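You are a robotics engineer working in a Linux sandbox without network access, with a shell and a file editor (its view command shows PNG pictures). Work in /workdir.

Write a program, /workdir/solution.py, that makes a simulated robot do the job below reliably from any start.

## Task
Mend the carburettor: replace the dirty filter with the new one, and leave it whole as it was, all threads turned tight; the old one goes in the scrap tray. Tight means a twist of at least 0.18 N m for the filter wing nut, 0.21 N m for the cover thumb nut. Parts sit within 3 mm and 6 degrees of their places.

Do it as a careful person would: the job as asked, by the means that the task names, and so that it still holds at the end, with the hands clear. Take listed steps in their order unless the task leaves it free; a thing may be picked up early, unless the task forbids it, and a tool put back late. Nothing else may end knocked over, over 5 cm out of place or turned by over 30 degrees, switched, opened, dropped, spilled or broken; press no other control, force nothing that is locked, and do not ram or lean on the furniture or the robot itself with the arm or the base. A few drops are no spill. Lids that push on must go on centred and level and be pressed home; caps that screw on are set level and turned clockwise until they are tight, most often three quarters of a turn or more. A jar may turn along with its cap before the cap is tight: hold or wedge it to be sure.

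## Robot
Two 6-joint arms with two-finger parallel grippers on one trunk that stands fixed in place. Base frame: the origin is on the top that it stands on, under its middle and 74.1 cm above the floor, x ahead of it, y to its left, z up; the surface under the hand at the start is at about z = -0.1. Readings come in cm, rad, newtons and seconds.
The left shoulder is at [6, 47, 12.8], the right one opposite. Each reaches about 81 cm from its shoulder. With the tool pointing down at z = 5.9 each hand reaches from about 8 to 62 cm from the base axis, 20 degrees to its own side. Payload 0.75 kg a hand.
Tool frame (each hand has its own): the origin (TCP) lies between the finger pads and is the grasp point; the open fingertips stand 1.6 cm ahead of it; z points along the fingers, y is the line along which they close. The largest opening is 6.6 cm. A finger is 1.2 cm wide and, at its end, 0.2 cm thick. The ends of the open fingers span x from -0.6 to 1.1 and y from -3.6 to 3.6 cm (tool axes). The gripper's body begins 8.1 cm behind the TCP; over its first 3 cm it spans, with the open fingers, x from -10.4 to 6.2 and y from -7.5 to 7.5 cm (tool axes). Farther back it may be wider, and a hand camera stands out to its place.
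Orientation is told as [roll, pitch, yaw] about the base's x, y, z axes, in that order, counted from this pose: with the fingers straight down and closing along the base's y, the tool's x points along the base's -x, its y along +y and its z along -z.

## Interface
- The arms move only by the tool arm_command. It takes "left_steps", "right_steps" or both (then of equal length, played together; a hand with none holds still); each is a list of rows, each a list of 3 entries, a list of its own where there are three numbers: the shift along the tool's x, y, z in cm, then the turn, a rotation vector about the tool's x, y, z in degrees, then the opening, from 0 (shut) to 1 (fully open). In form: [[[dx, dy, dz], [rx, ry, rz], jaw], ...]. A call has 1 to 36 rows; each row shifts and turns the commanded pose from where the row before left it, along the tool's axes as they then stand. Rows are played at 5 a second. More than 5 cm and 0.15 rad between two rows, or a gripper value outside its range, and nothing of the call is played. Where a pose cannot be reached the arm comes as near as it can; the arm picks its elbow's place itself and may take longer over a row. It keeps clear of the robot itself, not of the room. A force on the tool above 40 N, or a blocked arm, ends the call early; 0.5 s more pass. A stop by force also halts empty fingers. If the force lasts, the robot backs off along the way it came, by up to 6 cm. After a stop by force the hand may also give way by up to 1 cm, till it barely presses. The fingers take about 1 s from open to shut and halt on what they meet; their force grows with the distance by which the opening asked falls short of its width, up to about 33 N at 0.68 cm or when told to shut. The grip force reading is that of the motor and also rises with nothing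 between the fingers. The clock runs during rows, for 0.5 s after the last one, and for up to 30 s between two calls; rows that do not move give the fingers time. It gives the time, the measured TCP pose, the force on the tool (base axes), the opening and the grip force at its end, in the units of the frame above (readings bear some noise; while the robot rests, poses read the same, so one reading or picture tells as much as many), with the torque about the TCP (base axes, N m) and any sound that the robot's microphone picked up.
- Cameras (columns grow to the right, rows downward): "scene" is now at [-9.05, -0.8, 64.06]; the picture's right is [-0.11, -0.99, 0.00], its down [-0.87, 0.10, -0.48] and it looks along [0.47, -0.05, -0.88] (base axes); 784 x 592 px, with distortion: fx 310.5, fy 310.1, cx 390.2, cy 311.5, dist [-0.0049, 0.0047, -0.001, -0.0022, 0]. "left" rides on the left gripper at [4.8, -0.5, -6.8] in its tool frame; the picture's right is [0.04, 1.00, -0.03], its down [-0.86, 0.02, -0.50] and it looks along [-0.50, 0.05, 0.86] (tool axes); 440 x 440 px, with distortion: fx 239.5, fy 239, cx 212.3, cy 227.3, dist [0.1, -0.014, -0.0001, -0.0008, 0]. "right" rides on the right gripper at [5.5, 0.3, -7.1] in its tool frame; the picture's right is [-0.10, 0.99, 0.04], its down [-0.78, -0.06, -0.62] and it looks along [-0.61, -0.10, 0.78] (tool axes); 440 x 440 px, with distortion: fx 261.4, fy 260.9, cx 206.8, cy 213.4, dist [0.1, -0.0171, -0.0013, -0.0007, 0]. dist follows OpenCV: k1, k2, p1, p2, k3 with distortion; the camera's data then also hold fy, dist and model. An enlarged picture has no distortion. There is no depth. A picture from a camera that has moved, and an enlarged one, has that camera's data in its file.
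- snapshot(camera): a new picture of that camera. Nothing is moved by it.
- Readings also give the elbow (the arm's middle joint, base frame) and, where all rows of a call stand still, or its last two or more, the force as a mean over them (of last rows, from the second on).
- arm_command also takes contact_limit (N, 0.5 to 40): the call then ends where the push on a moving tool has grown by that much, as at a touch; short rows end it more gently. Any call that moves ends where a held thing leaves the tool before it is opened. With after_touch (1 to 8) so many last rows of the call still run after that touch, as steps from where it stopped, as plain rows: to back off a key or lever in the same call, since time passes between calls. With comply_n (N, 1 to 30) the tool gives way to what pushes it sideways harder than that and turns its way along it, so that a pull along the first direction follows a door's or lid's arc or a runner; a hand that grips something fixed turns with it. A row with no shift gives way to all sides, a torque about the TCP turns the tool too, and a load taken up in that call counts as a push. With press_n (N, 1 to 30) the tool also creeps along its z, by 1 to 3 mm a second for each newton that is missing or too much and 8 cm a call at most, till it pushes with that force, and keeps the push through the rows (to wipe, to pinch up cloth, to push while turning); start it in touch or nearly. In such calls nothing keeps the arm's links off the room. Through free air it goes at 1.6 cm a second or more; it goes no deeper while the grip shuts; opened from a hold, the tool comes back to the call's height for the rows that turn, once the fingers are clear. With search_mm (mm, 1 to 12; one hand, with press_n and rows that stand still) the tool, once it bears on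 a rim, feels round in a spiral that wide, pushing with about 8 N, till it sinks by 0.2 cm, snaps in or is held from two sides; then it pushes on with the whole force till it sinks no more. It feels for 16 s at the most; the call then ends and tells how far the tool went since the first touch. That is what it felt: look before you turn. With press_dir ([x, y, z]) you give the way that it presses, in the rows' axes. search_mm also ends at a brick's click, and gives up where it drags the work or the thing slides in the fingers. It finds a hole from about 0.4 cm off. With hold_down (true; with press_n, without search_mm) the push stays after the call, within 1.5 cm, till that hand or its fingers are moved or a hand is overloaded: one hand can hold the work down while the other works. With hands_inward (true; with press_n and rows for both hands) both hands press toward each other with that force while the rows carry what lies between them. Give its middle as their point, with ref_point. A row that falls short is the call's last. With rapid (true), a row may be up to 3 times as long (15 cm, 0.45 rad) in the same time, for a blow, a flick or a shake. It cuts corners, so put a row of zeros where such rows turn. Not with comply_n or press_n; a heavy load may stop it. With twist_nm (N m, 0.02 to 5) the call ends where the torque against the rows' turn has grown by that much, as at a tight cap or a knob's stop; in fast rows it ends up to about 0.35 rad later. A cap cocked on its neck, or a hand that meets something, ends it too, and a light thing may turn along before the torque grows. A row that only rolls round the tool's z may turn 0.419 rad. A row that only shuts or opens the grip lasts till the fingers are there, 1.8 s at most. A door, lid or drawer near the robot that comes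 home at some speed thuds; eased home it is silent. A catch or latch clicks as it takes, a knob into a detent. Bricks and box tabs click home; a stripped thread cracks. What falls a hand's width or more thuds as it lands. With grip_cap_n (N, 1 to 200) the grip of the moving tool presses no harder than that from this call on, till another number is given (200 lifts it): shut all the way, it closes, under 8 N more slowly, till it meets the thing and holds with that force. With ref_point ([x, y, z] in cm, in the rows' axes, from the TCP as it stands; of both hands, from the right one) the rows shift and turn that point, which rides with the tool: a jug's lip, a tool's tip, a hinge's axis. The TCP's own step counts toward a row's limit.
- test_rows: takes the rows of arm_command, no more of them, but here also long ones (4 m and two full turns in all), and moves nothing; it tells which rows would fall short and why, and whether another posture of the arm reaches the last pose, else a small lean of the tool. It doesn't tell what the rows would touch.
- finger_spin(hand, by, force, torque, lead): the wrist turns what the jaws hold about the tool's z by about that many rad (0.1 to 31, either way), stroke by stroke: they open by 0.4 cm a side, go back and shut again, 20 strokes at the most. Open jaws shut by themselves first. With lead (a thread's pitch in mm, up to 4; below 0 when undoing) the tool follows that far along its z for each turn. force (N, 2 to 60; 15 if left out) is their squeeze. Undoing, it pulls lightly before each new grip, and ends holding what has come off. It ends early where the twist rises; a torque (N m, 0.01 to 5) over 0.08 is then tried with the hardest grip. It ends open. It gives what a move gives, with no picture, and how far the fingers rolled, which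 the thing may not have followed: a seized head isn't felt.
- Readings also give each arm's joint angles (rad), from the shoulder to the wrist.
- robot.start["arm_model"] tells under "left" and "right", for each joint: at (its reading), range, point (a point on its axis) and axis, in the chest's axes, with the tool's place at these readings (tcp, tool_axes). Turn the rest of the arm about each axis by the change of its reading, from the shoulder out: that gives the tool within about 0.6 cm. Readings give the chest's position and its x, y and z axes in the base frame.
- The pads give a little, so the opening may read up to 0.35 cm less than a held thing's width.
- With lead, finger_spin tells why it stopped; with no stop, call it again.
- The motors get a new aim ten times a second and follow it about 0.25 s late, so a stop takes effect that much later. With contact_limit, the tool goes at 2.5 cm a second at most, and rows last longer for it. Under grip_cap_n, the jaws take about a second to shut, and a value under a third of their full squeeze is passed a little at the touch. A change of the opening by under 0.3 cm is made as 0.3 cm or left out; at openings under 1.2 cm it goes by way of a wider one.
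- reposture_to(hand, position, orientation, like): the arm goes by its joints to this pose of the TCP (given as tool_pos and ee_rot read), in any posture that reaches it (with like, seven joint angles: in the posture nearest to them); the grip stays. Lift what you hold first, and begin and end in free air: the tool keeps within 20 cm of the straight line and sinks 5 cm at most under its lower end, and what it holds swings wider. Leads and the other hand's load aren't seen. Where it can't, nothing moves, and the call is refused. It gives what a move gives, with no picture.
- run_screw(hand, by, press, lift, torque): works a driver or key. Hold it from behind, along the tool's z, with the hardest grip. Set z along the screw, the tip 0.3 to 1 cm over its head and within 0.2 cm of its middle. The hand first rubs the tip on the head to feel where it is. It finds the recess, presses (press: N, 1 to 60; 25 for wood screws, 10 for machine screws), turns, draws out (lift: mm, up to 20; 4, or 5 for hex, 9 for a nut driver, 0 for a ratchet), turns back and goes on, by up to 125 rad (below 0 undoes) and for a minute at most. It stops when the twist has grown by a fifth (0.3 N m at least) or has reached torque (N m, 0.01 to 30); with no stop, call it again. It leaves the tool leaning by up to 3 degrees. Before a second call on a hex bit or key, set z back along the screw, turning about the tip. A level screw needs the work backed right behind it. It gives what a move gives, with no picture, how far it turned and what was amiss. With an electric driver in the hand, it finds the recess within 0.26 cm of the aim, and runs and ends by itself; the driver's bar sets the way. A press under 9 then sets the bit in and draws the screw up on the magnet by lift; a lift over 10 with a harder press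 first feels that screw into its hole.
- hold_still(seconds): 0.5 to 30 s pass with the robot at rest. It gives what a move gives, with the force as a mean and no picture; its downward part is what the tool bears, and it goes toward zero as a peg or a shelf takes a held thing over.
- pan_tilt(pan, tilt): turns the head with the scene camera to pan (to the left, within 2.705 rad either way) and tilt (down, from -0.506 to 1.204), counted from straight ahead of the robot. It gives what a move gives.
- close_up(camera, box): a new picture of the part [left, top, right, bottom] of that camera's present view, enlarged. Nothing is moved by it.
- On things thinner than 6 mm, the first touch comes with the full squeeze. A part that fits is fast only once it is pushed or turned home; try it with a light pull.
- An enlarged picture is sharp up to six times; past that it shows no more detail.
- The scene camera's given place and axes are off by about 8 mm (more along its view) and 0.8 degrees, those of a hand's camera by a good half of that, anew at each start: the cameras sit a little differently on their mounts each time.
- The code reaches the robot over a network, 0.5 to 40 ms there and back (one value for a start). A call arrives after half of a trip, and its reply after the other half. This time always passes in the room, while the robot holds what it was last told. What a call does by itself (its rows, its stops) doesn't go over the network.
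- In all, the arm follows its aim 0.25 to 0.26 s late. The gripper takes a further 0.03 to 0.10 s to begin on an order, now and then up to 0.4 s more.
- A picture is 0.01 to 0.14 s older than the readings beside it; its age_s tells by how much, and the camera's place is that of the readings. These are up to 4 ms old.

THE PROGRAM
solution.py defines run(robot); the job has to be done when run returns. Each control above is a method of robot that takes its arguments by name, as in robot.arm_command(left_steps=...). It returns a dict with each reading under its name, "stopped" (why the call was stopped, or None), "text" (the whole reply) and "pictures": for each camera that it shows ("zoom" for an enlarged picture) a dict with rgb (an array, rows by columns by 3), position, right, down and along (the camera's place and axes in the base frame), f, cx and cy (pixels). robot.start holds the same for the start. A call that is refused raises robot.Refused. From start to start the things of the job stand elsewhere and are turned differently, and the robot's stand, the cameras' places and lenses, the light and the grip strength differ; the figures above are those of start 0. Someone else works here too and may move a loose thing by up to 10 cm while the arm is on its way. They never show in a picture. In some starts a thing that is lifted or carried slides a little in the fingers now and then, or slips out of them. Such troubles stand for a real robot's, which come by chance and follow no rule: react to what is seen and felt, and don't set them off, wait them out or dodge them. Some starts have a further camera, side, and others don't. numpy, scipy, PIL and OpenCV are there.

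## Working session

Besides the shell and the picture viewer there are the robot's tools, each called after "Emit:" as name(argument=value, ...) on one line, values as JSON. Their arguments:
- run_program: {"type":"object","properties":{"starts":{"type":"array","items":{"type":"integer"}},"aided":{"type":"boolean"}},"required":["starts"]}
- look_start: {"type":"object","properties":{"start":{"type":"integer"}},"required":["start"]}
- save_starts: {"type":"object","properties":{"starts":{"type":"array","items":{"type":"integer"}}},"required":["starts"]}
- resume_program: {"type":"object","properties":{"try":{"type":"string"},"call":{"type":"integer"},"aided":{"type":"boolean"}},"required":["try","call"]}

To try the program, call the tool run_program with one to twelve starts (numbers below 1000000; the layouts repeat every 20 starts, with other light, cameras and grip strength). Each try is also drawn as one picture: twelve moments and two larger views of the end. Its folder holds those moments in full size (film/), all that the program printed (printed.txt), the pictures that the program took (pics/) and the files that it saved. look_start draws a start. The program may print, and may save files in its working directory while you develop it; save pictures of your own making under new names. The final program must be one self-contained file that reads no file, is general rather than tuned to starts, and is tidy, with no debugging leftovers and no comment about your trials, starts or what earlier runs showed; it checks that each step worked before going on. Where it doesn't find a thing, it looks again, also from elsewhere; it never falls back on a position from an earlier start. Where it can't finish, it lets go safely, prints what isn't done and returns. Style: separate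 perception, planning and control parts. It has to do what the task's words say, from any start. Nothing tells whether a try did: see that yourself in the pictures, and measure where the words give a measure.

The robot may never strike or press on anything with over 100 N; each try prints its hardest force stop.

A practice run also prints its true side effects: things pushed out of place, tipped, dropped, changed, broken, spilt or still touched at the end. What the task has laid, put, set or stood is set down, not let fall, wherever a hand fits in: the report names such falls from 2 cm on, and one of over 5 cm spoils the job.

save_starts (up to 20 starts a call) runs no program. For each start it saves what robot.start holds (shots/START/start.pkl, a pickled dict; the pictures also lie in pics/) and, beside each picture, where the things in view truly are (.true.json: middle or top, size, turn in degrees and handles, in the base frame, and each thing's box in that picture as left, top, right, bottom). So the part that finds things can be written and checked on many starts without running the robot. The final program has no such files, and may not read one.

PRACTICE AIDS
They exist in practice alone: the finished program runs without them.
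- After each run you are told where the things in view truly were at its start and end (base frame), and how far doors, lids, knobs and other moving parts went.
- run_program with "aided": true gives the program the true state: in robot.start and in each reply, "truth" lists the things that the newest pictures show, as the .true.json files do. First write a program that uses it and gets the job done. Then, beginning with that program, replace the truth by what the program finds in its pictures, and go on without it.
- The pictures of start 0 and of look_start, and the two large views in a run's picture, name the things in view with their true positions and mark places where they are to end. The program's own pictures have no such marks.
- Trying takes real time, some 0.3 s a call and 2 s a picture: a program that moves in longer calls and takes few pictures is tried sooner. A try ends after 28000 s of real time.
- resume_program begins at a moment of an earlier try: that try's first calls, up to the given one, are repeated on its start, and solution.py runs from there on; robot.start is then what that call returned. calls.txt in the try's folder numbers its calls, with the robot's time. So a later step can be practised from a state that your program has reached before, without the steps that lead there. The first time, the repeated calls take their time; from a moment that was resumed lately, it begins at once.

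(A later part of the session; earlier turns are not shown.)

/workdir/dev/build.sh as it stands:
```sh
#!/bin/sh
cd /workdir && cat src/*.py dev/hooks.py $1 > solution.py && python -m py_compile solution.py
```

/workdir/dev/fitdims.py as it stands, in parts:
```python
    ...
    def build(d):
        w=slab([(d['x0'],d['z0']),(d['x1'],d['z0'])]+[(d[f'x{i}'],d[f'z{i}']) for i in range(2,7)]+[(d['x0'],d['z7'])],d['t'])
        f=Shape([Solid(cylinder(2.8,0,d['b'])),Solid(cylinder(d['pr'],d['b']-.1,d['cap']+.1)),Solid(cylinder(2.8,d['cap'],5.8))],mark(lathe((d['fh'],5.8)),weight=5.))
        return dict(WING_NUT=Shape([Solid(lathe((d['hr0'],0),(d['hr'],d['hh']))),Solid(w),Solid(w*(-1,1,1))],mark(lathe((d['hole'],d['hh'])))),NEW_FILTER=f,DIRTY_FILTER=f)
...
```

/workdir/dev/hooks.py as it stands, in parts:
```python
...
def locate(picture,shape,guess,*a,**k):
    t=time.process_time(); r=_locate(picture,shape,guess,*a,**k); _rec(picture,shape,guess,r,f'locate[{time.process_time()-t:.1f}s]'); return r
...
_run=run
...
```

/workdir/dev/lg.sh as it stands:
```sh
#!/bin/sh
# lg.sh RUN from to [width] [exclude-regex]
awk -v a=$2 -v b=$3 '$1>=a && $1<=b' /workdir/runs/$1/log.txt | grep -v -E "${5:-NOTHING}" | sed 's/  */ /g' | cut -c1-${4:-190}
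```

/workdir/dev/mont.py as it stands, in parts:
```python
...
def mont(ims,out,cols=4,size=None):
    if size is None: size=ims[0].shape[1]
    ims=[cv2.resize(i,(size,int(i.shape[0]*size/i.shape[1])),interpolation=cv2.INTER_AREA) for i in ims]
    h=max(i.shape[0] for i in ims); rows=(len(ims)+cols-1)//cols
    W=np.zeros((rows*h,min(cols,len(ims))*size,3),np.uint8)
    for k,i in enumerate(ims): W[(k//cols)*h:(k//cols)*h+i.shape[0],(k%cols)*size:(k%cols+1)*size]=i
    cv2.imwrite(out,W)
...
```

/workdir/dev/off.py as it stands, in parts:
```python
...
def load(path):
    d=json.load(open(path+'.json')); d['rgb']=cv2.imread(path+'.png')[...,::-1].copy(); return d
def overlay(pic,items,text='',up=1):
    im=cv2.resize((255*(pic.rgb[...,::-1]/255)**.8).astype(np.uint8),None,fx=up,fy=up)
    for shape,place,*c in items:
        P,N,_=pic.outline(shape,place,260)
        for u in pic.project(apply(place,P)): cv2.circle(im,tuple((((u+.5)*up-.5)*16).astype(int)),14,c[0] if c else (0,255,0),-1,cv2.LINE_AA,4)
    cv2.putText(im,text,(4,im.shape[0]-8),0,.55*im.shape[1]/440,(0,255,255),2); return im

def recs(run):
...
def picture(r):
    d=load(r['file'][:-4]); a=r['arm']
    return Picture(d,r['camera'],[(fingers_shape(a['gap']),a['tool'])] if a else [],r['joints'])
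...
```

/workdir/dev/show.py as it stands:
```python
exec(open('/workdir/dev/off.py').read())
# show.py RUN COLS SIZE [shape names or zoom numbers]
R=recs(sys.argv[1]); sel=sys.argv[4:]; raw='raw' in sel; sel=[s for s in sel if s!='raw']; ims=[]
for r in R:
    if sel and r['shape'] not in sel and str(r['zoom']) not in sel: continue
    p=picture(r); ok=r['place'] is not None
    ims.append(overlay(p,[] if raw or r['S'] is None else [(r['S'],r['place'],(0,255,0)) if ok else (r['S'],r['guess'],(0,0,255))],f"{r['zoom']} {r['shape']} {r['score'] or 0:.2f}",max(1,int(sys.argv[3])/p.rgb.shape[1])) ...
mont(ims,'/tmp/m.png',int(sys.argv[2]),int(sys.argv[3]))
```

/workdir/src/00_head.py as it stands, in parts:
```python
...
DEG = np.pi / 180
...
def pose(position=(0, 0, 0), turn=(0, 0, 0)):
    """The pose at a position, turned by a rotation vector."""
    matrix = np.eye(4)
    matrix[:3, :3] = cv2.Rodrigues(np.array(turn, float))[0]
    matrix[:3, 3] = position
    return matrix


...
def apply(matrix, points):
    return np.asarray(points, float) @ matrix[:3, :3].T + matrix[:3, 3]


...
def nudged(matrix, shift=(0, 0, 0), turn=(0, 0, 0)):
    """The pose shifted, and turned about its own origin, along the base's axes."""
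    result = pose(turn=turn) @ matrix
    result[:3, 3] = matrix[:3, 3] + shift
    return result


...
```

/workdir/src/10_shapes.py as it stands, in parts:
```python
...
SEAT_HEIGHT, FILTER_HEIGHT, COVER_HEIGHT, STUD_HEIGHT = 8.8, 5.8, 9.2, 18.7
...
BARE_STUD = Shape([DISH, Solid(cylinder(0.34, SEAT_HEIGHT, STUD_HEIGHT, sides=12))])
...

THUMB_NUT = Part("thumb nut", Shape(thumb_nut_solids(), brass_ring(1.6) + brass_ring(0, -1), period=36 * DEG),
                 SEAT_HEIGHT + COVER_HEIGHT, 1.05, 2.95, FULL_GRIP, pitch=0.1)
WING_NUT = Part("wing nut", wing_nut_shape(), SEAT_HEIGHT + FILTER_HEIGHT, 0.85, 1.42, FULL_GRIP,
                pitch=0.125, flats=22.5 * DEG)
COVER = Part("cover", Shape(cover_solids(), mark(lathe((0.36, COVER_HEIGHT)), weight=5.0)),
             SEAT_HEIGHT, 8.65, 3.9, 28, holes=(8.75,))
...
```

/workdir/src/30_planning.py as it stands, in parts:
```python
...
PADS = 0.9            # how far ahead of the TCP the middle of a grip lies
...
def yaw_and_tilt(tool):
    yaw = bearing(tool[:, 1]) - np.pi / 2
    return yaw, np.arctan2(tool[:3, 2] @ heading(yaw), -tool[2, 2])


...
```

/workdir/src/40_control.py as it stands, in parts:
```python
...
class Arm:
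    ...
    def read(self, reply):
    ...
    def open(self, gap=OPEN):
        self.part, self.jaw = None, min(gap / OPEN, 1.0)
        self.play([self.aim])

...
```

View /tmp/m.png

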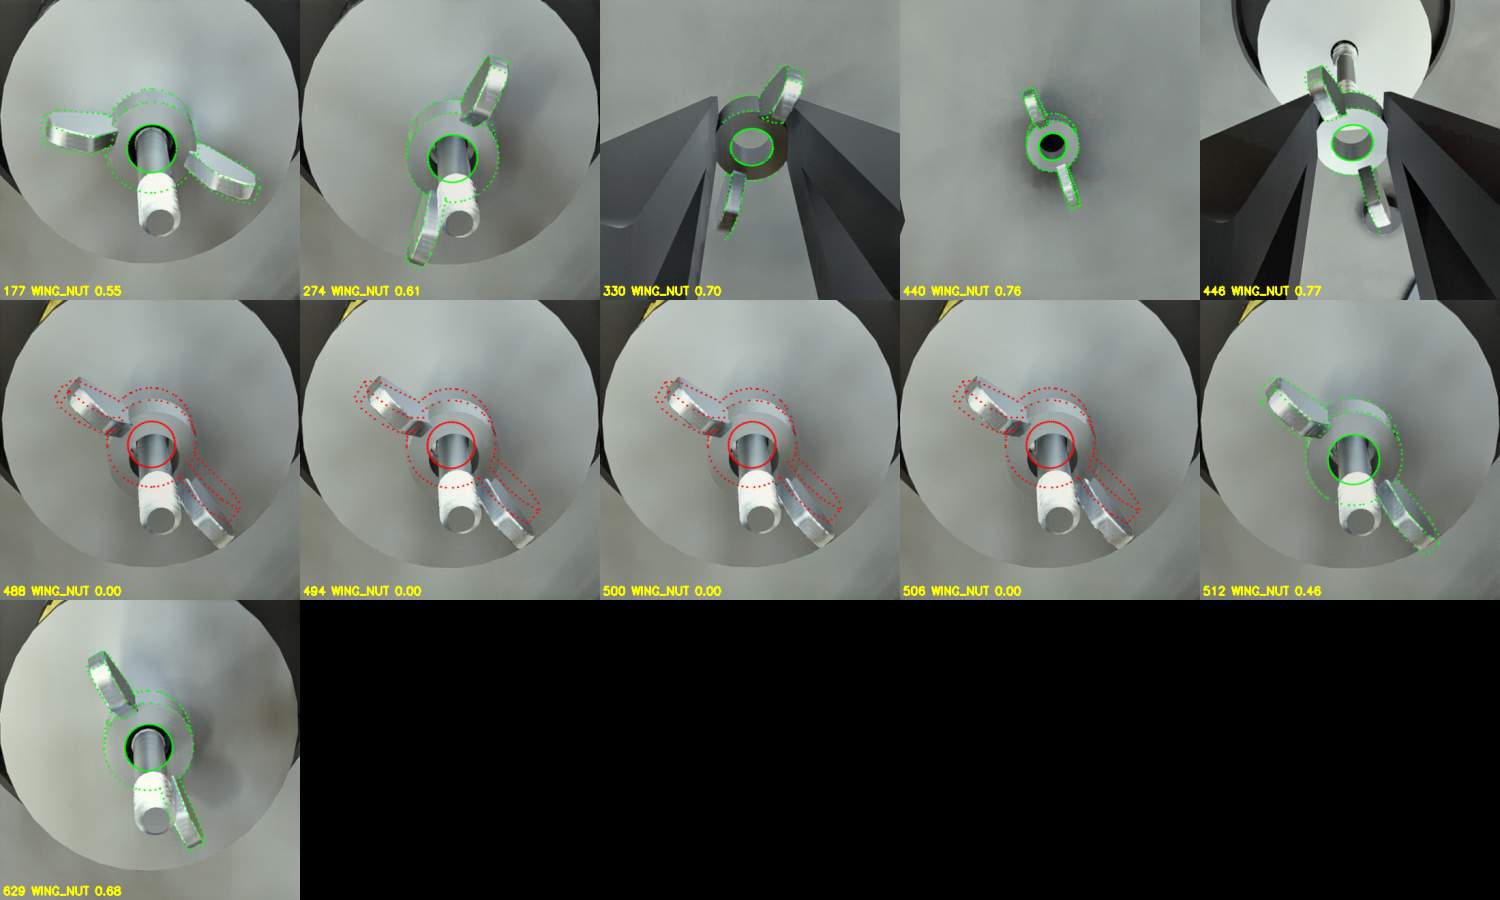

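```bash
cd /workdir && cat > dev/tr.py <<'EOF'
exec(open('/workdir/dev/off.py').read())
# tr.py RUN a b name : pad point, force, truth of a thing per call
P=pickle.load(open(glob.glob(f'/workdir/runs/{sys.argv[1]}/plays.pkl')[0],'rb'))
a,b=map(int,sys.argv[2:4]); st=int(sys.argv[5]) if len(sys.argv)>5 else 1
for c,n,aim,q,F,M,gap,known,tool,T,mom in P:
    if a<=c<=b and (c-a)%st==0: print(c,apply(tool,(0,0,PADS)),'y%.0f t%.1f'%tuple(np.array(yaw_and_tilt(tool))/DEG),'F',F,M,gap,[v for k,v in T.items() if sys.argv[4] in k])
EOF
python dev/tr.py 027_start132 601 631 "filter cover" 3; python dev/tr.py 027_start132 632 643 "filter cover"; python dev/tr.py 027_start132 670 675 thumb; python dev/show.py 027_start132 4 380 600 643 658 679; grep -n "COVER" runs/027_start132/log.txt | cut -c1-200
```

```text
601 [ 9.98  5.03 27.94] y-84 t1.6 F [-0.5  0.5 -1.9] -0.04 3.78 [([11.5, 5.4, 23.3], -98.0, 0)]
604 [10.03  4.92 26.39] y-85 t1.8 F [ 0.1 -9.9  4.4] 0.1 3.78 [([11.5, 5.3, 21.3], -98.0, 1)]
607 [10.05  4.94 24.88] y-85 t2.1 F [ 0.2 -7.7  2.3] 0.08 3.78 [([11.5, 5.3, 19.8], -98.0, 1)]
610 [ 9.96  4.93 23.32] y-85 t1.8 F [  0.5 -10.2   3.9] -0.1 3.78 [([11.4, 5.4, 18.3], -98.0, 1)]
613 [ 9.96  4.94 21.92] y-85 t2.0 F [ 1.4 -8.1  2.6] 0.0 3.78 [([11.4, 5.3, 16.9], -98.0, 1)]
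616 [10.    4.95 20.58] y-85 t2.1 F [ 1.1 -6.9  2.6] -0.02 3.78 [([11.5, 5.3, 15.5], -98.0, 1)]
619 [10.01  4.9  19.43] y-85 t2.3 F [ 0.8 -4.4  2.3] 0.06 3.78 [([11.5, 5.3, 14.4], -98.0, 0)]
622 [10.02  5.   19.26] y-84 t2.0 F [-0.8 -3.   1.5] 0.1 3.78 [([11.5, 5.4, 14.2], -98.0, 1)]
625 [10.    5.   18.66] y-84 t1.8 F [-1.  -1.1  1.6] 0.05 3.78 [([11.5, 5.4, 13.6], -98.0, 1)]
628 [ 9.97  4.98 18.57] y-84 t1.9 F [ 0.2 -3.6  1.6] 0.08 3.78 [([11.4, 5.4, 13.5], -98.0, 1)]
631 [ 9.9   4.97 18.27] y-85 t1.9 F [ 1.4 -7.9  2.2] -0.01 3.78 [([11.3, 5.4, 13.2], -98.0, 1)]
632 [ 9.9   4.94 18.23] y-85 t2.0 F [ 1.5 -9.5  1.9] 0.0 3.78 [([11.3, 5.3, 13.2], -98.0, 1)]
633 [10.01  5.03 18.22] y-85 t1.9 F [ 0.2 -6.4  1.1] -0.05 3.78 [([11.5, 5.4, 13.2], -98.0, 1)]
634 [10.01  4.96 17.99] y-85 t2.1 F [ 0.8 -9.4  1.4] -0.06 3.78 [([11.5, 5.4, 12.9], -98.0, 1)]
635 [10.01  4.92 17.98] y-85 t2.2 F [-0.3 -3.6  0.3] -0.02 3.78 [([11.5, 5.3, 12.9], -98.0, 0)]
636 [10.    4.9  17.89] y-85 t2.3 F [ 0.2 -3.2  2.7] 0.09 3.78 [([11.5, 5.3, 12.8], -98.0, 0)]
637 [10.01  4.92 17.83] y-84 t2.8 F [-0.3 -4.1 12.6] 0.03 3.78 [([11.5, 5.2, 12.8], -98.0, 0)]
638 [10.03  5.07 17.65] y-87 t3.3 F [-4.6 -7.   5.4] 0.18 3.81 [([11.5, 5.4, 12.8], -101.0, 0)]
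639 [10.08  5.05 17.64] y-85 t2.3 F [-5.5  1.9  8.1] -0.23 3.81 [([11.5, 5.4, 12.8], -99.0, 0)]
640 [10.07  5.06 17.63] y-85 t2.3 F [-5.1 -8.9  8.4] 0.11 3.81 [([11.5, 5.4, 12.8], -99.0, 0)]
641 [11.4   5.64 17.24] y-83 t1.2 F [ 0.8 -2.8  2.7] 0.05 6.6 [([11.5, 5.4, 12.8], -103.0, 0)]
642 [12.61  6.36 21.39] y-82 t-0.7 F [-1.4  4.8 -4. ] -0.03 6.6 [([11.1, 5.7, 13.2], -131.0, 6)]
670 [10.04  4.78 19.05] y75 t-0.4 F [ 0.8 -5.   5.5] -0.02 3.07 [([11.5, 5.3, 18.7], -104.0, 0)]
671 [10.04  4.78 19.05] y75 t-0.4 F [-0.1 -1.   9. ] -0.07 3.07 [([11.5, 5.3, 18.7], -104.0, 0)]
672 [11.8   6.17 18.82] y-149 t-1.8 F [ 0.1 -2.2  1.3] -0.12 0.0 [([11.5, 5.3, 18.7], -180.0, 0)]
673 [11.78  6.17 18.82] y-149 t-1.8 F [ 0.4 -2.2  2.6] -0.11 0.0 [([11.5, 5.3, 18.7], -180.0, 0)]
674 [11.75  6.08 18.81] y-149 t-1.6 F [ 1.5 -1.8  0.2] 0.04 6.6 [([11.5, 5.3, 18.7], -180.0, 0)]
675 [11.79  6.02 23.66] y-149 t-1.7 F [-0.9  8.3 -4.5] 0.06 6.6 [([11.5, 5.3, 18.7], -180.0, 0)]
100: 167  347      locate[0.1s] #167 COVER 0.85 d [0.01 -0.03 0.03] [10.03 4.82 8.33] yaw -1 lean [0.06 -0.08] <T dirty [11.5, 5.3, 11.1] y-90 t0>
107: 173  366       locate[0.1s] #173 COVER 0.83 d [0.09 -0.05 -0.11] [28.1 36.09 2.41] yaw 58 lean [0.16 0.02] HOLD [-0.12 0.03 9.56] yaw 96 lean [0.07 0.1] v <T cover [29.0, 36.8, 6.8] y-35 t0>
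302: 592  973      locate[0.0s] #592 COVER 0.91 d [-0.02 0.02 0.06] [27.98 36.05 -0.4] yaw 60 lean [0.14 -0.12]
309: 598  988       locate[0.1s] #598 COVER 0.83 d [-0.02 0.23 -0.69] [9.99 5.11 18.72] yaw 4 lean [0.17 -2.52] HOLD [0.17 0.06 10.01] yaw 92 lean [-1.99 -0.08] v <T cover [11.4, 5.4, 23.2] y-98 t2>
316: 643 1039    locate[0.1s] #643 COVER 0.59 d [-0.03 0. 0.21] [10. 4.85 8.5] yaw -0 lean [-0.01 0.01]
```

View /tmp/m.png

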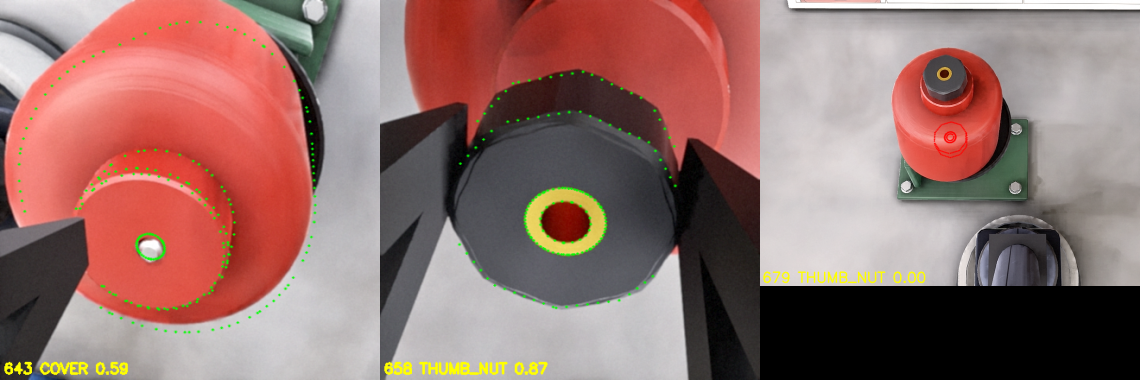

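```bash
cd /workdir && sed -n '638p;641p;645p;672p' runs/027_start132/calls.txt | cut -c1-420; dev/lg.sh 027_start132 70 100 110 | grep roll | head -6; cat > solution.py <<'EOF'
def run(robot):
    rows=[[[0,0,0],[0,0,11.85],0.0]]*27
    print(robot.test_rows(left_steps=rows)['text'][:900])
    for i in range(9):
        r=robot.arm_command(left_steps=rows[:3]); print(r['left_tool_pos'],r['left_ee_rot'],r['left_ft_force'],r['left_finger_gap'],r['left_joint angles'],r['stopped'], [l[:300] for l in r['text'].splitlines() if 'short' in l or 'clear' in l or 'reach' in l])
    print(r['text'][:1500])
EOF
```

```text
638 1033.9 s arm_command
641 1036.5 s arm_command
645 1040.3 s reposture_to
672 1079.8 s arm_command
 74 209 . roll (1) False | l [-0.03 -0.03 24.07] y-218 t -0.1 F [1.5 -9.7 3.6] M 0.09 gap 6.54
 85 224 . roll (1) False | l [-0.01 -0.08 19.21] y74 t -0.1 F [-1.2 1.1 0.4] M -0.11 gap 3.07 foot [0.07 -0.07
 90 231 . roll (1) False | l [0.01 -0.12 19.2] y-213 t -0.0 F [-1.2 -1.8 0.9] M 0.05 gap 5.27
 97 241 . roll (1) False | l [-0.02 -0.13 19.22] y74 t -0.3 F [1.3 -4.3 0.6] M -0.12 gap 2.85 foot [0.09 -0.05
```

Emit:
resume_program(try="027_start132", call=671, aided=true)

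```text
start 132: the program ran to its end; ended at 1086 s after 10 calls; force stops 0; side effects: af knob is still touched; picture: runs/028_start132/film.png
truly, at the start (base frame, cm): new filter middle [3.0, 13.8, 2.3], turned -144.0 degrees; filter cover middle [11.5, 5.3, 12.8], turned -90.0 degrees; cover thumb nut middle [11.5, 5.3, 18.3], turned 54.0 degrees; scrap tray top [3.7, -25.0, -0.2], turned -90.0 degrees; leaflet middle [37.9, 4.6, 12.6], turned -90.0 degrees; scrap tray middle [3.7, -25.0, 1.0], turned -90.0 degrees
truly, at the end (base frame, cm): filter cover middle [11.2, 5.7, 13.2], turned -133.0 degrees; cover thumb nut middle [11.5, 5.3, 18.7], turned -123.0 degrees; dirty filter middle [3.7, -24.9, 2.7], turned -77.0 degrees; leaflet middle [37.9, 4.6, 12.6], turned -90.0 degrees; scrap tray middle [3.7, -24.9, 1.0], turned -90.0 degrees
every row is in reach
[11.15, 4.05, 19.68] [-0.064, -0.018, 0.719] [-1.4, -3.0, 10.5] 2.91 [1.475, 0.222, 0.0, 1.388, -0.052, 1.491, 2.196] None []
[10.52, 4.06, 19.58] [-0.038, -0.04, 0.096] [-3.2, 0.3, 8.8] 2.82 [1.484, 0.222, 0.0, 1.389, -0.04, 1.492, 1.58] None []
[9.56, 5.02, 19.44] [0.023, -0.021, -0.532] [-8.9, 17.2, 9.6] 1.4 [1.501, 0.218, 0.0, 1.4, -0.03, 1.531, 0.969] None []
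[9.63, 5.62, 19.53] [0.042, 0.007, -1.045] [1.0, -3.8, 2.4] 0.0 [1.501, 0.209, 0.0, 1.408, -0.035, 1.548, 0.456] stopped in row 3 (left hand): the held thing left the tool; the commanded pose is now the measured one []
[9.84, 5.95, 19.55] [0.033, 0.045, -1.642] [0.8, 3.4, 5.0] 0.0 [1.497, 0.208, 0.0, 1.41, -0.04, 1.564, -0.145] None []
[10.07, 5.96, 19.6] [0.003, 0.056, -2.265] [2.0, 1.4, 3.1] 0.0 [1.492, 0.208, 0.0, 1.41, -0.044, 1.562, -0.773] None []
[9.95, 5.98, 19.62] [-0.03, 0.047, -2.882] [-0.1, 3.3, 5.2] 0.0 [1.494, 0.208, 0.0, 1.41, -0.042, 1.562, -1.386] None []
[10.36, 6.5, 19.66] [-0.073, 0.023, 2.793] [2.1, 12.3, 7.3] 0.0 [1.489, 0.202, 0.0, 1.415, -0.051, 1.581, -2.0] None []
[11.05, 6.79, 19.72] [-0.08, -0.03, 2.183] [3.6, 16.3, 7.7] 0.0 [1.473, 0.201, 0.0, 1.415, -0.056, 1.59, -2.628] None []
clock: 1085.6
left_tool_pos: [11.05, 6.79, 19.72]
left_ee_rot: [-0.08, -0.03, 2.183]
left_ft_force: [3.6, 16.3, 7.7]
left_moment: [-0.04, 0.03, 0.23]
left_finger_gap: 0.0
left_grip_force: 24.4
left_joint angles: [1.473, 0.201, 0.0, 1.415, -0.056, 1.59, -2.628]
left_elbow: [7.18, 35.19, 40.99]
right_tool_pos: [30.94, -46.99, 30.47]
right_ee_rot: [-0.046, 0.026, -0.042]
right_ft_force: [1.2, 0.1, 1.5]
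right_moment: [0.01, 0.12, -0.01]
right_finger_gap: 6.6
right_grip_force: 0.1
right_joint angles: [0.035, -0.314, 0.0, 1.641, -0.044, 1.845, 0.065]
right_elbow: [2.4, -47.11, 43.19]
left joints allow a turn about the tool's z of: [0.349, -5.585]
chest position: [0.0, 0.02, 12.8]
chest axes: [[1.0, 0.0, 0.0], [0.0, 1.0, -0.0001], [0.0, 0.0001, 1.0]]
head pan, tilt: [0.0, 0.998]
```

```bash
cd /workdir && cat >> dev/hooks.py <<'EOF'
import io, base64, zlib
_named={id(v):k for k,v in list(globals().items()) if isinstance(v,(Part,Solid,Shape,type)) and not k.startswith('_')}
class _P(pickle.Pickler):
    def persistent_id(s,o):
        if isinstance(o,_Robot): return '@robot'
        if isinstance(o,type) and o.__name__=='Refused': return '@refused'
        return _named.get(id(o))
_S['snaps']={}
def _snapping(name):
    f=getattr(Arm,name)
    def g(self,*a,**k):
        try: return f(self,*a,**k)
        finally:
            b=io.BytesIO(); _P(b).dump(_S['job']); _S['snaps'][_S['calls']]=zlib.compress(b.getvalue())
    setattr(Arm,name,g)
_snapping('play'); _snapping('anchor')
_run2=run
def run(robot):
    try: _run2(robot)
    finally: pickle.dump(_S['snaps'],open('snaps.pkl','wb'))
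def _restore(R,text):
    class U(pickle.Unpickler):
        def persistent_load(s,k): return R if k=='@robot' else R.Refused if k=='@refused' else globals()[k]
    job=_S['job']=U(io.BytesIO(zlib.decompress(base64.b64decode(text)))).load(); return job
EOF
cat > dev/resume.py <<'EOF'
# resume.py RUN CALL tail.py : tail defines go(job)
import sys,pickle,base64,glob,os
S=pickle.load(open(glob.glob(f'/workdir/runs/{sys.argv[1]}/snaps.pkl')[0],'rb')); c=int(sys.argv[2]); k=max(n for n in S if n<=c)
open('/tmp/tail.py','w').write(open(sys.argv[3]).read()+f"\ndef _run(R):\n    _S['calls']={c}\n    go(_restore(R,{base64.b64encode(S[k])!r}))\n")
os.system('sh /workdir/dev/build.sh /tmp/tail.py'); print('state of call',k)
EOF
python - <<'EOF'
exec(open('/workdir/dev/off.py').read())
# wing/thumb nut on the stud: compare freedoms
for run in ['027_start123','027_start128','027_start132','027_start134']:
    P=pickle.load(open(f'/workdir/runs/{run}/plays.pkl','rb'))
    table=P[0][9]['filter cover'][0][2]-13.4
    for r in recs(run):
        if r['shape'] in('WING_NUT','THUMB_NUT') and r['arm'] and not r['arm']['held'] and r['guess'][2,3]>10:
            p=picture(r); part=globals()[r['shape']]
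            T=[x for x in P if x[0]>=r['call']][0][9]; t=[v for k,v in T.items() if part.name.split()[0] in k][0]
            p.blockers=list(p.blockers)+[(BARE_STUD,pose(r['axis']))]
            out=f"{run[-3:]} {r['zoom']} {r['shape'][:5]} true {t[0][2]-table-part.shape.height/2+(0 if part is WING_NUT else 0)-part.seat:.2f} |"
            for rad,fr in ((0.15,0.05),(0.4,0.2),(0.4,2.0)):
                s=locate(p,part.shape,r['guess'],rad,(fr,fr,2.0,0.2*DEG,0.2*DEG,20*DEG),heights=np.arange(-0.3,1.3,0.15),least=0.1)
                out+=f" {s.score:.2f} {s.place[:3,3]-r['guess'][:3,3]} |" if s else ' none |'
            print(out.replace('  ',' '))
EOF
```

```text
123 67 THUMB true 0.00 | 0.76 [0.02 0.03 0.08] | 0.75 [0.03 0.03 0.06] | 0.76 [0.02 0.04 0.1 ] |
123 177 WING_ true 0.15 | 0.55 [-0.07 0.12 0.56] | 0.65 [0.03 0.  0.07] | 0.65 [ 0.04 -0.  0.05] |
123 274 WING_ true 0.55 | 0.61 [0.02 0.02 0.65] | 0.60 [0.02 0.03 0.66] | 0.60 [0.02 0.03 0.66] |
123 488 WING_ true 0.65 | 0.56 [0.02 0.01 0.7 ] | 0.12 [ 0.26 -0.39 1.07] | 0.13 [ 0.67 -0.74 -0.01] |
123 494 WING_ true 0.65 | 0.53 [0.03 0.02 0.67] | 0.16 [-0.1  0.46 0.23] | 0.14 [-0.04 0.39 -0.15] |
123 500 WING_ true 0.65 | 0.50 [ 0.01 -0.  0.66] | 0.12 [ 0.29 -0.35 1.19] | none |
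123 506 WING_ true 0.65 | 0.53 [0.02 0.01 0.67] | 0.11 [ 0.31 -0.4  1.06] | none |
123 512 WING_ true 0.65 | 0.53 [0.01 0.01 0.64] | 0.11 [ 0.29 -0.4  1.07] | 0.11 [ 0.64 -0.74 -0.04] |
123 629 WING_ true 0.05 | 0.68 [0.03 0.02 0.09] | 0.68 [0.03 0.02 0.1 ] | 0.68 [0.03 0.02 0.09] |
123 713 THUMB true 0.50 | 0.79 [0.02 0.08 0.67] | 0.76 [0.05 0.04 0.53] | 0.76 [0.05 0.04 0.54] |
123 765 THUMB true 0.00 | 0.77 [ 0.02 -0.01 0.04] | 0.78 [ 0.04 -0.  0.08] | 0.79 [ 0.04 -0.  0.09] |
128 72 THUMB true 0.10 | 0.78 [-0.02 -0.06 0.21] | 0.78 [0.  0.  0.08] | 0.77 [0.01 0.01 0.06] |
128 192 WING_ true 0.05 | 0.70 [0.  0.  0.02] | 0.70 [0.  0.  0.01] | 0.70 [0.  0.  0.01] |
128 519 WING_ true 0.65 | 0.62 [-0.  0.01 0.6 ] | 0.63 [-0.  0.01 0.59] | 0.63 [-0.  0.01 0.59] |
128 637 WING_ true 0.05 | 0.71 [0.01 0.01 0.02] | 0.70 [0.02 0.01 0. ] | 0.69 [ 0.02 0.01 -0.01] |
128 737 THUMB true 0.50 | 0.77 [0.01 0.01 0.38] | 0.77 [0.01 0.02 0.38] | 0.77 [0.01 0.02 0.37] |
128 814 THUMB true 0.00 | 0.80 [0.02 0.02 0.01] | 0.80 [0.02 0.02 0. ] | 0.80 [0.02 0.02 0. ] |
132 73 THUMB true 0.10 | 0.77 [-0.01 -0.02 0.1 ] | 0.78 [-0.01 -0.04 0.05] | 0.78 [-0.01 -0.04 0.05] |
132 187 WING_ true -0.05 | 0.63 [0.01 0.09 0.12] | 0.68 [ 0.02 0.01 -0.12] | 0.69 [ 0.02 0.  -0.14] |
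132 481 WING_ true 0.55 | 0.57 [-0.  -0.02 0.65] | 0.55 [-0.  -0.03 0.61] | 0.56 [-0.  -0.04 0.6 ] |
132 588 WING_ true -0.05 | 0.74 [ 0.06 -0.01 0.12] | 0.74 [ 0.03 -0.05 0. ] | 0.73 [ 0.03 -0.05 -0.01] |
134 70 THUMB true 0.10 | 0.79 [ 0.  -0.  0.04] | 0.78 [ 0.01 -0.02 0. ] | 0.78 [ 0.01 -0.02 -0.01] |
134 198 WING_ true -0.05 | 0.72 [-0.01 0.01 -0.11] | 0.73 [-0.01 0.01 -0.1 ] | 0.72 [-0.01 0.01 -0.1 ] |
134 528 WING_ true 0.65 | 0.58 [ 0.03 -0.05 0.61] | 0.59 [ 0.05 -0.1  0.49] | 0.59 [ 0.05 -0.1  0.48] |
134 636 WING_ true -0.05 | 0.69 [ 0.03 -0.13 -0.11] | 0.70 [ 0.03 -0.11 -0.06] | 0.70 [ 0.03 -0.11 -0.06] |
134 719 THUMB true 0.50 | 0.78 [ 0.  -0.04 0.48] | 0.78 [ 0.02 -0.07 0.42] | 0.78 [ 0.02 -0.08 0.39] |
134 775 THUMB true 0.00 | 0.80 [ 0.01 -0.06 -0.02] | 0.79 [-0.  -0.07 -0.07] | 0.79 [-0.01 -0.08 -0.07] |
```

```bash
cd /workdir && cat > dev/t_stud.py <<'EOF'
exec(open('/workdir/dev/off.py').read())
for run in sorted(sum((glob.glob('/workdir/runs/'+a) for a in sys.argv[1:]),[])):
    P=pickle.load(open(f'{run}/plays.pkl','rb')); out=run[-3:]
    for r in recs(os.path.basename(run)):
        if r['shape'] in('WING_NUT','THUMB_NUT') and r['arm'] and not r['arm']['held'] and r['guess'][2,3]>10:
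            p=picture(r); part=globals()[r['shape']]
            p.blockers=list(p.blockers)+[(BARE_STUD,pose(r['axis']))]
            out+=f"\n {r['zoom']} {r['shape'][:1]}"
            for off in ((0,0,0),(.15,0,0),(-.1,.12,0),(-.1,-.12,0)):
                s=locate(p,part.shape,nudged(r['guess'],off),0.2,(.2,.2,1.0,0.2*DEG,0.2*DEG,20*DEG),step=part.shape.size/50,heights=np.arange(-0.3,STUD_HEIGHT-part.seat+.2,0.12),least=0.1)
                out+=f" {s.score:.2f}/{s.place[2,3]-r['guess'][2,3]:.2f}" if s else ' none'
    print(out.replace('\n',' |'))
EOF
time python dev/t_stud.py '027*' '024*'
```

```text
120 | 59 T 0.68/0.08 0.67/0.08 0.67/0.09 0.67/0.08 | 190 W 0.64/-0.07 0.63/-0.08 0.64/-0.07 0.64/-0.06
121 | 56 T 0.59/0.07 0.60/0.08 0.59/0.06 0.60/0.04 | 152 W 0.61/-0.07 0.61/-0.07 0.61/-0.07 0.61/-0.07
122 | 80 T 0.69/0.13 0.70/0.15 0.69/0.13 0.69/0.11 | 192 W 0.62/0.73 0.64/0.69 0.63/0.72 0.63/0.71 | 732 W 0.55/0.74 0.54/0.73 0.55/0.80 0.54/0.73 | 961 W 0.74/0.08 0.75/0.06 0.74/0.07 0.74/0.08 | 1123 T 0.68/0.46 0.67/0.49 0.67/0.45 0.67/0.45 | 1188 T 0.66/0.02 0.66/0.02 0.66/0.02 0.66/0.02
128 | 67 T 0.72/-0.02 0.72/-0.03 0.71/-0.03 0.71/-0.03 | 214 W 0.73/-0.06 0.73/-0.06 0.72/-0.06 0.72/-0.06
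123 | 67 T 0.65/0.11 0.64/0.12 0.65/0.09 0.65/0.12 | 177 W 0.67/0.06 0.67/0.07 0.68/0.05 0.68/0.05 | 274 W 0.62/0.64 0.62/0.64 0.62/0.65 0.62/0.65 | 488 W 0.58/0.71 0.57/0.70 0.57/0.70 0.60/0.67 | 494 W 0.57/0.67 0.56/0.66 0.54/0.66 0.57/0.67 | 500 W 0.57/0.65 0.58/0.66 0.58/0.65 0.58/0.66 | 506 W 0.57/0.68 0.55/0.67 0.57/0.67 0.54/0.67 | 512 W 0.57/0.59 0.56/0.59 0.56/0.60 0.56/0.59 | 629 W 0.69/0.15 0.67/0.09 0.69/0.15 0.69/0.15 | 713 T 0.66/0.55 0.66/0.55 0.66/0.55 0.65/0.53 | 765 T 0.70/0.07 0.71/0.07 0.71/0.07 0.71/0.05
128 | 72 T 0.71/0.03 0.69/0.05 0.72/0.04 0.72/0.04 | 192 W 0.73/0.02 0.73/0.02 0.72/-0.00 0.72/0.00 | 519 W 0.67/0.59 0.69/0.56 0.68/0.57 0.67/0.58 | 637 W 0.70/0.01 0.70/0.01 0.69/0.01 0.70/0.01 | 737 T 0.70/0.38 0.71/0.35 0.71/0.39 0.72/0.40 | 814 T 0.71/-0.01 0.70/-0.01 0.71/-0.00 0.70/-0.01
132 | 73 T 0.69/0.06 0.67/0.02 0.69/0.06 0.66/0.01 | 187 W 0.69/-0.13 0.69/-0.14 0.69/-0.15 0.69/-0.13 | 481 W 0.53/0.60 0.53/0.62 0.54/0.62 0.53/0.62 | 588 W 0.72/0.01 0.72/0.00 0.72/-0.00 0.72/-0.00
134 | 70 T 0.69/0.03 0.68/-0.06 0.68/-0.01 0.68/-0.02 | 198 W 0.73/-0.10 0.72/-0.09 0.73/-0.09 0.72/-0.10 | 528 W 0.57/0.48 0.57/0.49 0.57/0.50 0.57/0.48 | 636 W 0.72/-0.07 0.73/-0.06 0.72/-0.06 0.72/-0.07 | 719 T 0.69/0.39 0.69/0.41 0.69/0.41 0.69/0.38 | 775 T 0.70/-0.10 0.71/-0.09 0.70/-0.11 0.71/-0.10
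real	0m46.070s
user	1m29.475s
sys	0m0.155s
```

```bash
cd /workdir && dev/lg.sh 027_start134 60 68 150; dev/lg.sh 027_start134 300 410 170 "settle|shut|roll|tug|anchor|let_go|hover|carry_to|lift"; dev/lg.sh 027_start134 636 650 170;  python - <<'EOF'
exec(open('/workdir/dev/off.py').read())
ims=[]
for run in ['027_start123','027_start128','027_start132','027_start134']:
    for r in recs(run):
        if r['shape']=='TRAY' and r['arm'] or r['zoom']==643 and '132' in run:
            p=picture(r); ok=r['place'] is not None
            if r['shape']=='COVER':
                s=locate(p,COVER.shape,r['guess'],0.2,(.3,.3,1,3*DEG,3*DEG,1),heights=np.arange(-.3,1.6,.15),least=.1); print(s.score,s.place[:3,3]-r['guess'][:3,3],s.place[:2,2]/DEG); r['place']=s.place
            ims.append(overlay(p,[(r['S'],r['place'],(0,255,0)) if ok else (r['S'],r['guess'],(0,0,255))],f"{r['zoom']} {r['score'] or 0:.2f}"))
mont(ims,'/tmp/m.png',3,400)
EOF
```

```text
 61 165 locate[0.1s] #61 CARBURETTOR 0.76 d [0.05 -0.06 0.14] [18.43 11.92 -0.72] yaw -121 lean [-0.14 -0.03]
 61 165 calib [0. -0.05 0.44 -0.1 0.78 0.19] [0.47 0.43 0.67] [18.41 12.03 -0.76] [0.78 1.04 0.58 0.72 0.69 0.63]
 61 165 find scrap tray
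 64 176 locate[2.8s] #64 TRAY 0.72 d [-6.05 -16.08 -0.01] [13.95 -16.08 -0.51] yaw 90 lean [0.04 0.01]
 64 176 find new filter
 65 176 locate[0.3s] #65 NEW_FILTER none
 67 186 locate[0.3s] #67 NEW_FILTER 0.86 d [7.77 16.31 -0.01] [27.77 16.31 -0.51] yaw -1 lean [0.01 -0.]
 67 186 take_off thumb nut
 67 186 unscrew thumb nut
 67 186 hover_over thumb nut
 361 564 park <T wing [18.9, 12.0, 19.9] y68 t1>
 361 564 set_down Site[8. 24. -0.5]
 364 579 locate[0.0s] #364 WING_NUT 0.70 d [-0.01 -0.09 -0.] [7.92 23.93 2.43] yaw 52 lean [-0.4 0.82] HOLD [-0.16 -0.04 1.72] yaw 23 lean [1.02 -0.58] v <T wing [7.2, 24
 373 586 . lower (9) True | l [-11.12 12.58 0.63] y-105 t -1.0 F [-1.8 4.4 21.8] M 0.05 gap 1.39 foot [-11.2 12.45 -0.19] <T wing [7.3, 24.4, 0.0] y-127 t0>
 376 590 find wing nut
 376 590 scrap dirty filter
 376 590 find scrap tray
 376 590 fetch dirty filter Site[13.95 -16.08 -0.11] (left, right)
 376 590 find dirty filter
 376 590 take dirty filter 0.35
 379 595 locate[0.0s] #379 DIRTY_FILTER 0.75 d [0.06 -0.17 -0.21] [19.31 11.43 8.08] yaw -2 lean [0.03 0.04]
 384 611 locate[0.0s] #384 DIRTY_FILTER 0.92 d [0.08 0.03 0.04] [13.89 -15.99 4.52] yaw -12 lean [0.08 -0.6] HOLD [1.47 -0.04 5.05] yaw 109 lean [-19.59 -0.02] v <T dirty
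 385 611 locate[0.0s] #385 TRAY none <T dirty [13.9, -15.6, 7.2] y-101 t1>
 385 611 !! scrap Trouble the scrap tray is not where it was
 385 611 back_off
 385 611 scrap dirty filter
 385 611 find scrap tray
 388 626 locate[0.8s] #388 TRAY 0.79 d [-0.49 0. 0.] [13.46 -16.08 -0.5] yaw 89 lean [-0.02 -0.01] <T dirty [28.4, 47.5, 28.4] y-19 t19>
 388 626 fetch dirty filter Site[13.46 -16.08 -0.1] (left, right)
 391 642 locate[0.0s] #391 DIRTY_FILTER 0.88 d [0.02 -0.02 0.01] [13.3 -16.06 5.05] yaw -13 lean [-0.11 -0.3] HOLD [1.45 -0.02 5.04] yaw 108 lean [-19.44 -0.03] v <T dirt
 392 642 locate[0.0s] #392 TRAY 0.62 d [-0.53 0.26 0.01] [12.93 -15.82 -0.5] yaw 90 lean [-0.02 0.] <T dirty [13.3, -15.7, 7.8] y-101 t0>
 392 642 set_down Site[12.93 -15.82 -0.1]
 394 643 locate[0.0s] #394 DIRTY_FILTER 0.89 d [-0.01 -0.01 0.04] [12.84 -15.79 4.41] yaw -13 lean [0.04 -0.87] HOLD [1.42 -0.03 5.01] yaw 108 lean [-19.5 -0.06] v <T dir
 409 655 . lower (15) True | l [-6.18 -27.62 4.52] y-84 t 20.2 F [0.4 -6. 9.5] M 0.08 gap 5.42 foot [-6.2 -27.71 0.18] <T dirty [13.0, -15.6, 2.5] y-101 t0>
 636 988 locate[0.2s] #636 WING_NUT 0.73 d [0.03 -0.13 -0.12] [19.27 11.47 13.97] yaw 107 lean [0.01 0.]
 636 988 put_on cover
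 636 988 fetch cover Site[19.24 11.6 8.3] (left)
 636 988 find cover
 636 988 take cover 0.00
 636 988 hover_over cover 0.00
 638 990 . anchor (1) | l [0.17 -0.09 20.57] y-101 t -0.1 F [-0.3 -0.2 -3.8] M 0.04 gap 6.57
 640 994 locate[0.1s] #640 COVER 0.85 d [0.06 0.04 -0.05] [28.19 -4.23 -0.63] yaw 4 lean [-0.39 0.76]
 641 997 . settle (0) | l [8.89 -15.84 8.64] y-67 t 0.3 F [2.2 -4.6 1.4] M 0.08 gap 6.57
 642 998 . shut (1) | l [8.9 -15.84 8.53] y-67 t 0.3 F [1.9 -7.1 3.3] M 0.09 gap 3.84 <T cover [27.8, -3.5, 3.8] y-84 t0>
 642 998 lift Site[28.19 -4.23 -0.63]
 643 1000 fit <T cover [27.8, -3.4, 6.4] y-84 t0>
 643 1000 slip_on 0.35
 643 1000 carry_to Site[19.24 11.6 8.3] None
 643 1000 !! travel Trouble no clear way for the arm
 643 1000 back_off
 643 1000 lift Site[19.24 11.6 -0.5]
 644 1003 put_on cover <T cover [27.8, -3.3, 9.0] y-84 t0>
 644 1003 fetch cover Site[19.24 11.6 8.3] (left)
 644 1003 fit
 644 1003 slip_on 0.35
 644 1003 carry_to Site[19.24 11.6 8.3] None
 646 1008 locate[0.0s] #646 COVER 0.87 d [-0.1 0.12 -0.02] [19.22 11.87 19.28] yaw 2 lean [0.19 -1.24] HOLD [0.19 0.01 9.57] yaw 109 lean [-0.27 -0.28] v <T cover [18.7, 
 649 1010 . settle (3) | l [0.13 -0.1 27.92] y-69 t 0.0 F [2.7 -2.5 0.6] M -0.06 gap 3.84 foot [0.07 0.08 19.25] <T cover [18.8, 12.1, 23.2] y-86 t0>
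0.7414605543159947 [-0.42  0.3   0.13] [ 2.46 -2.64]
```

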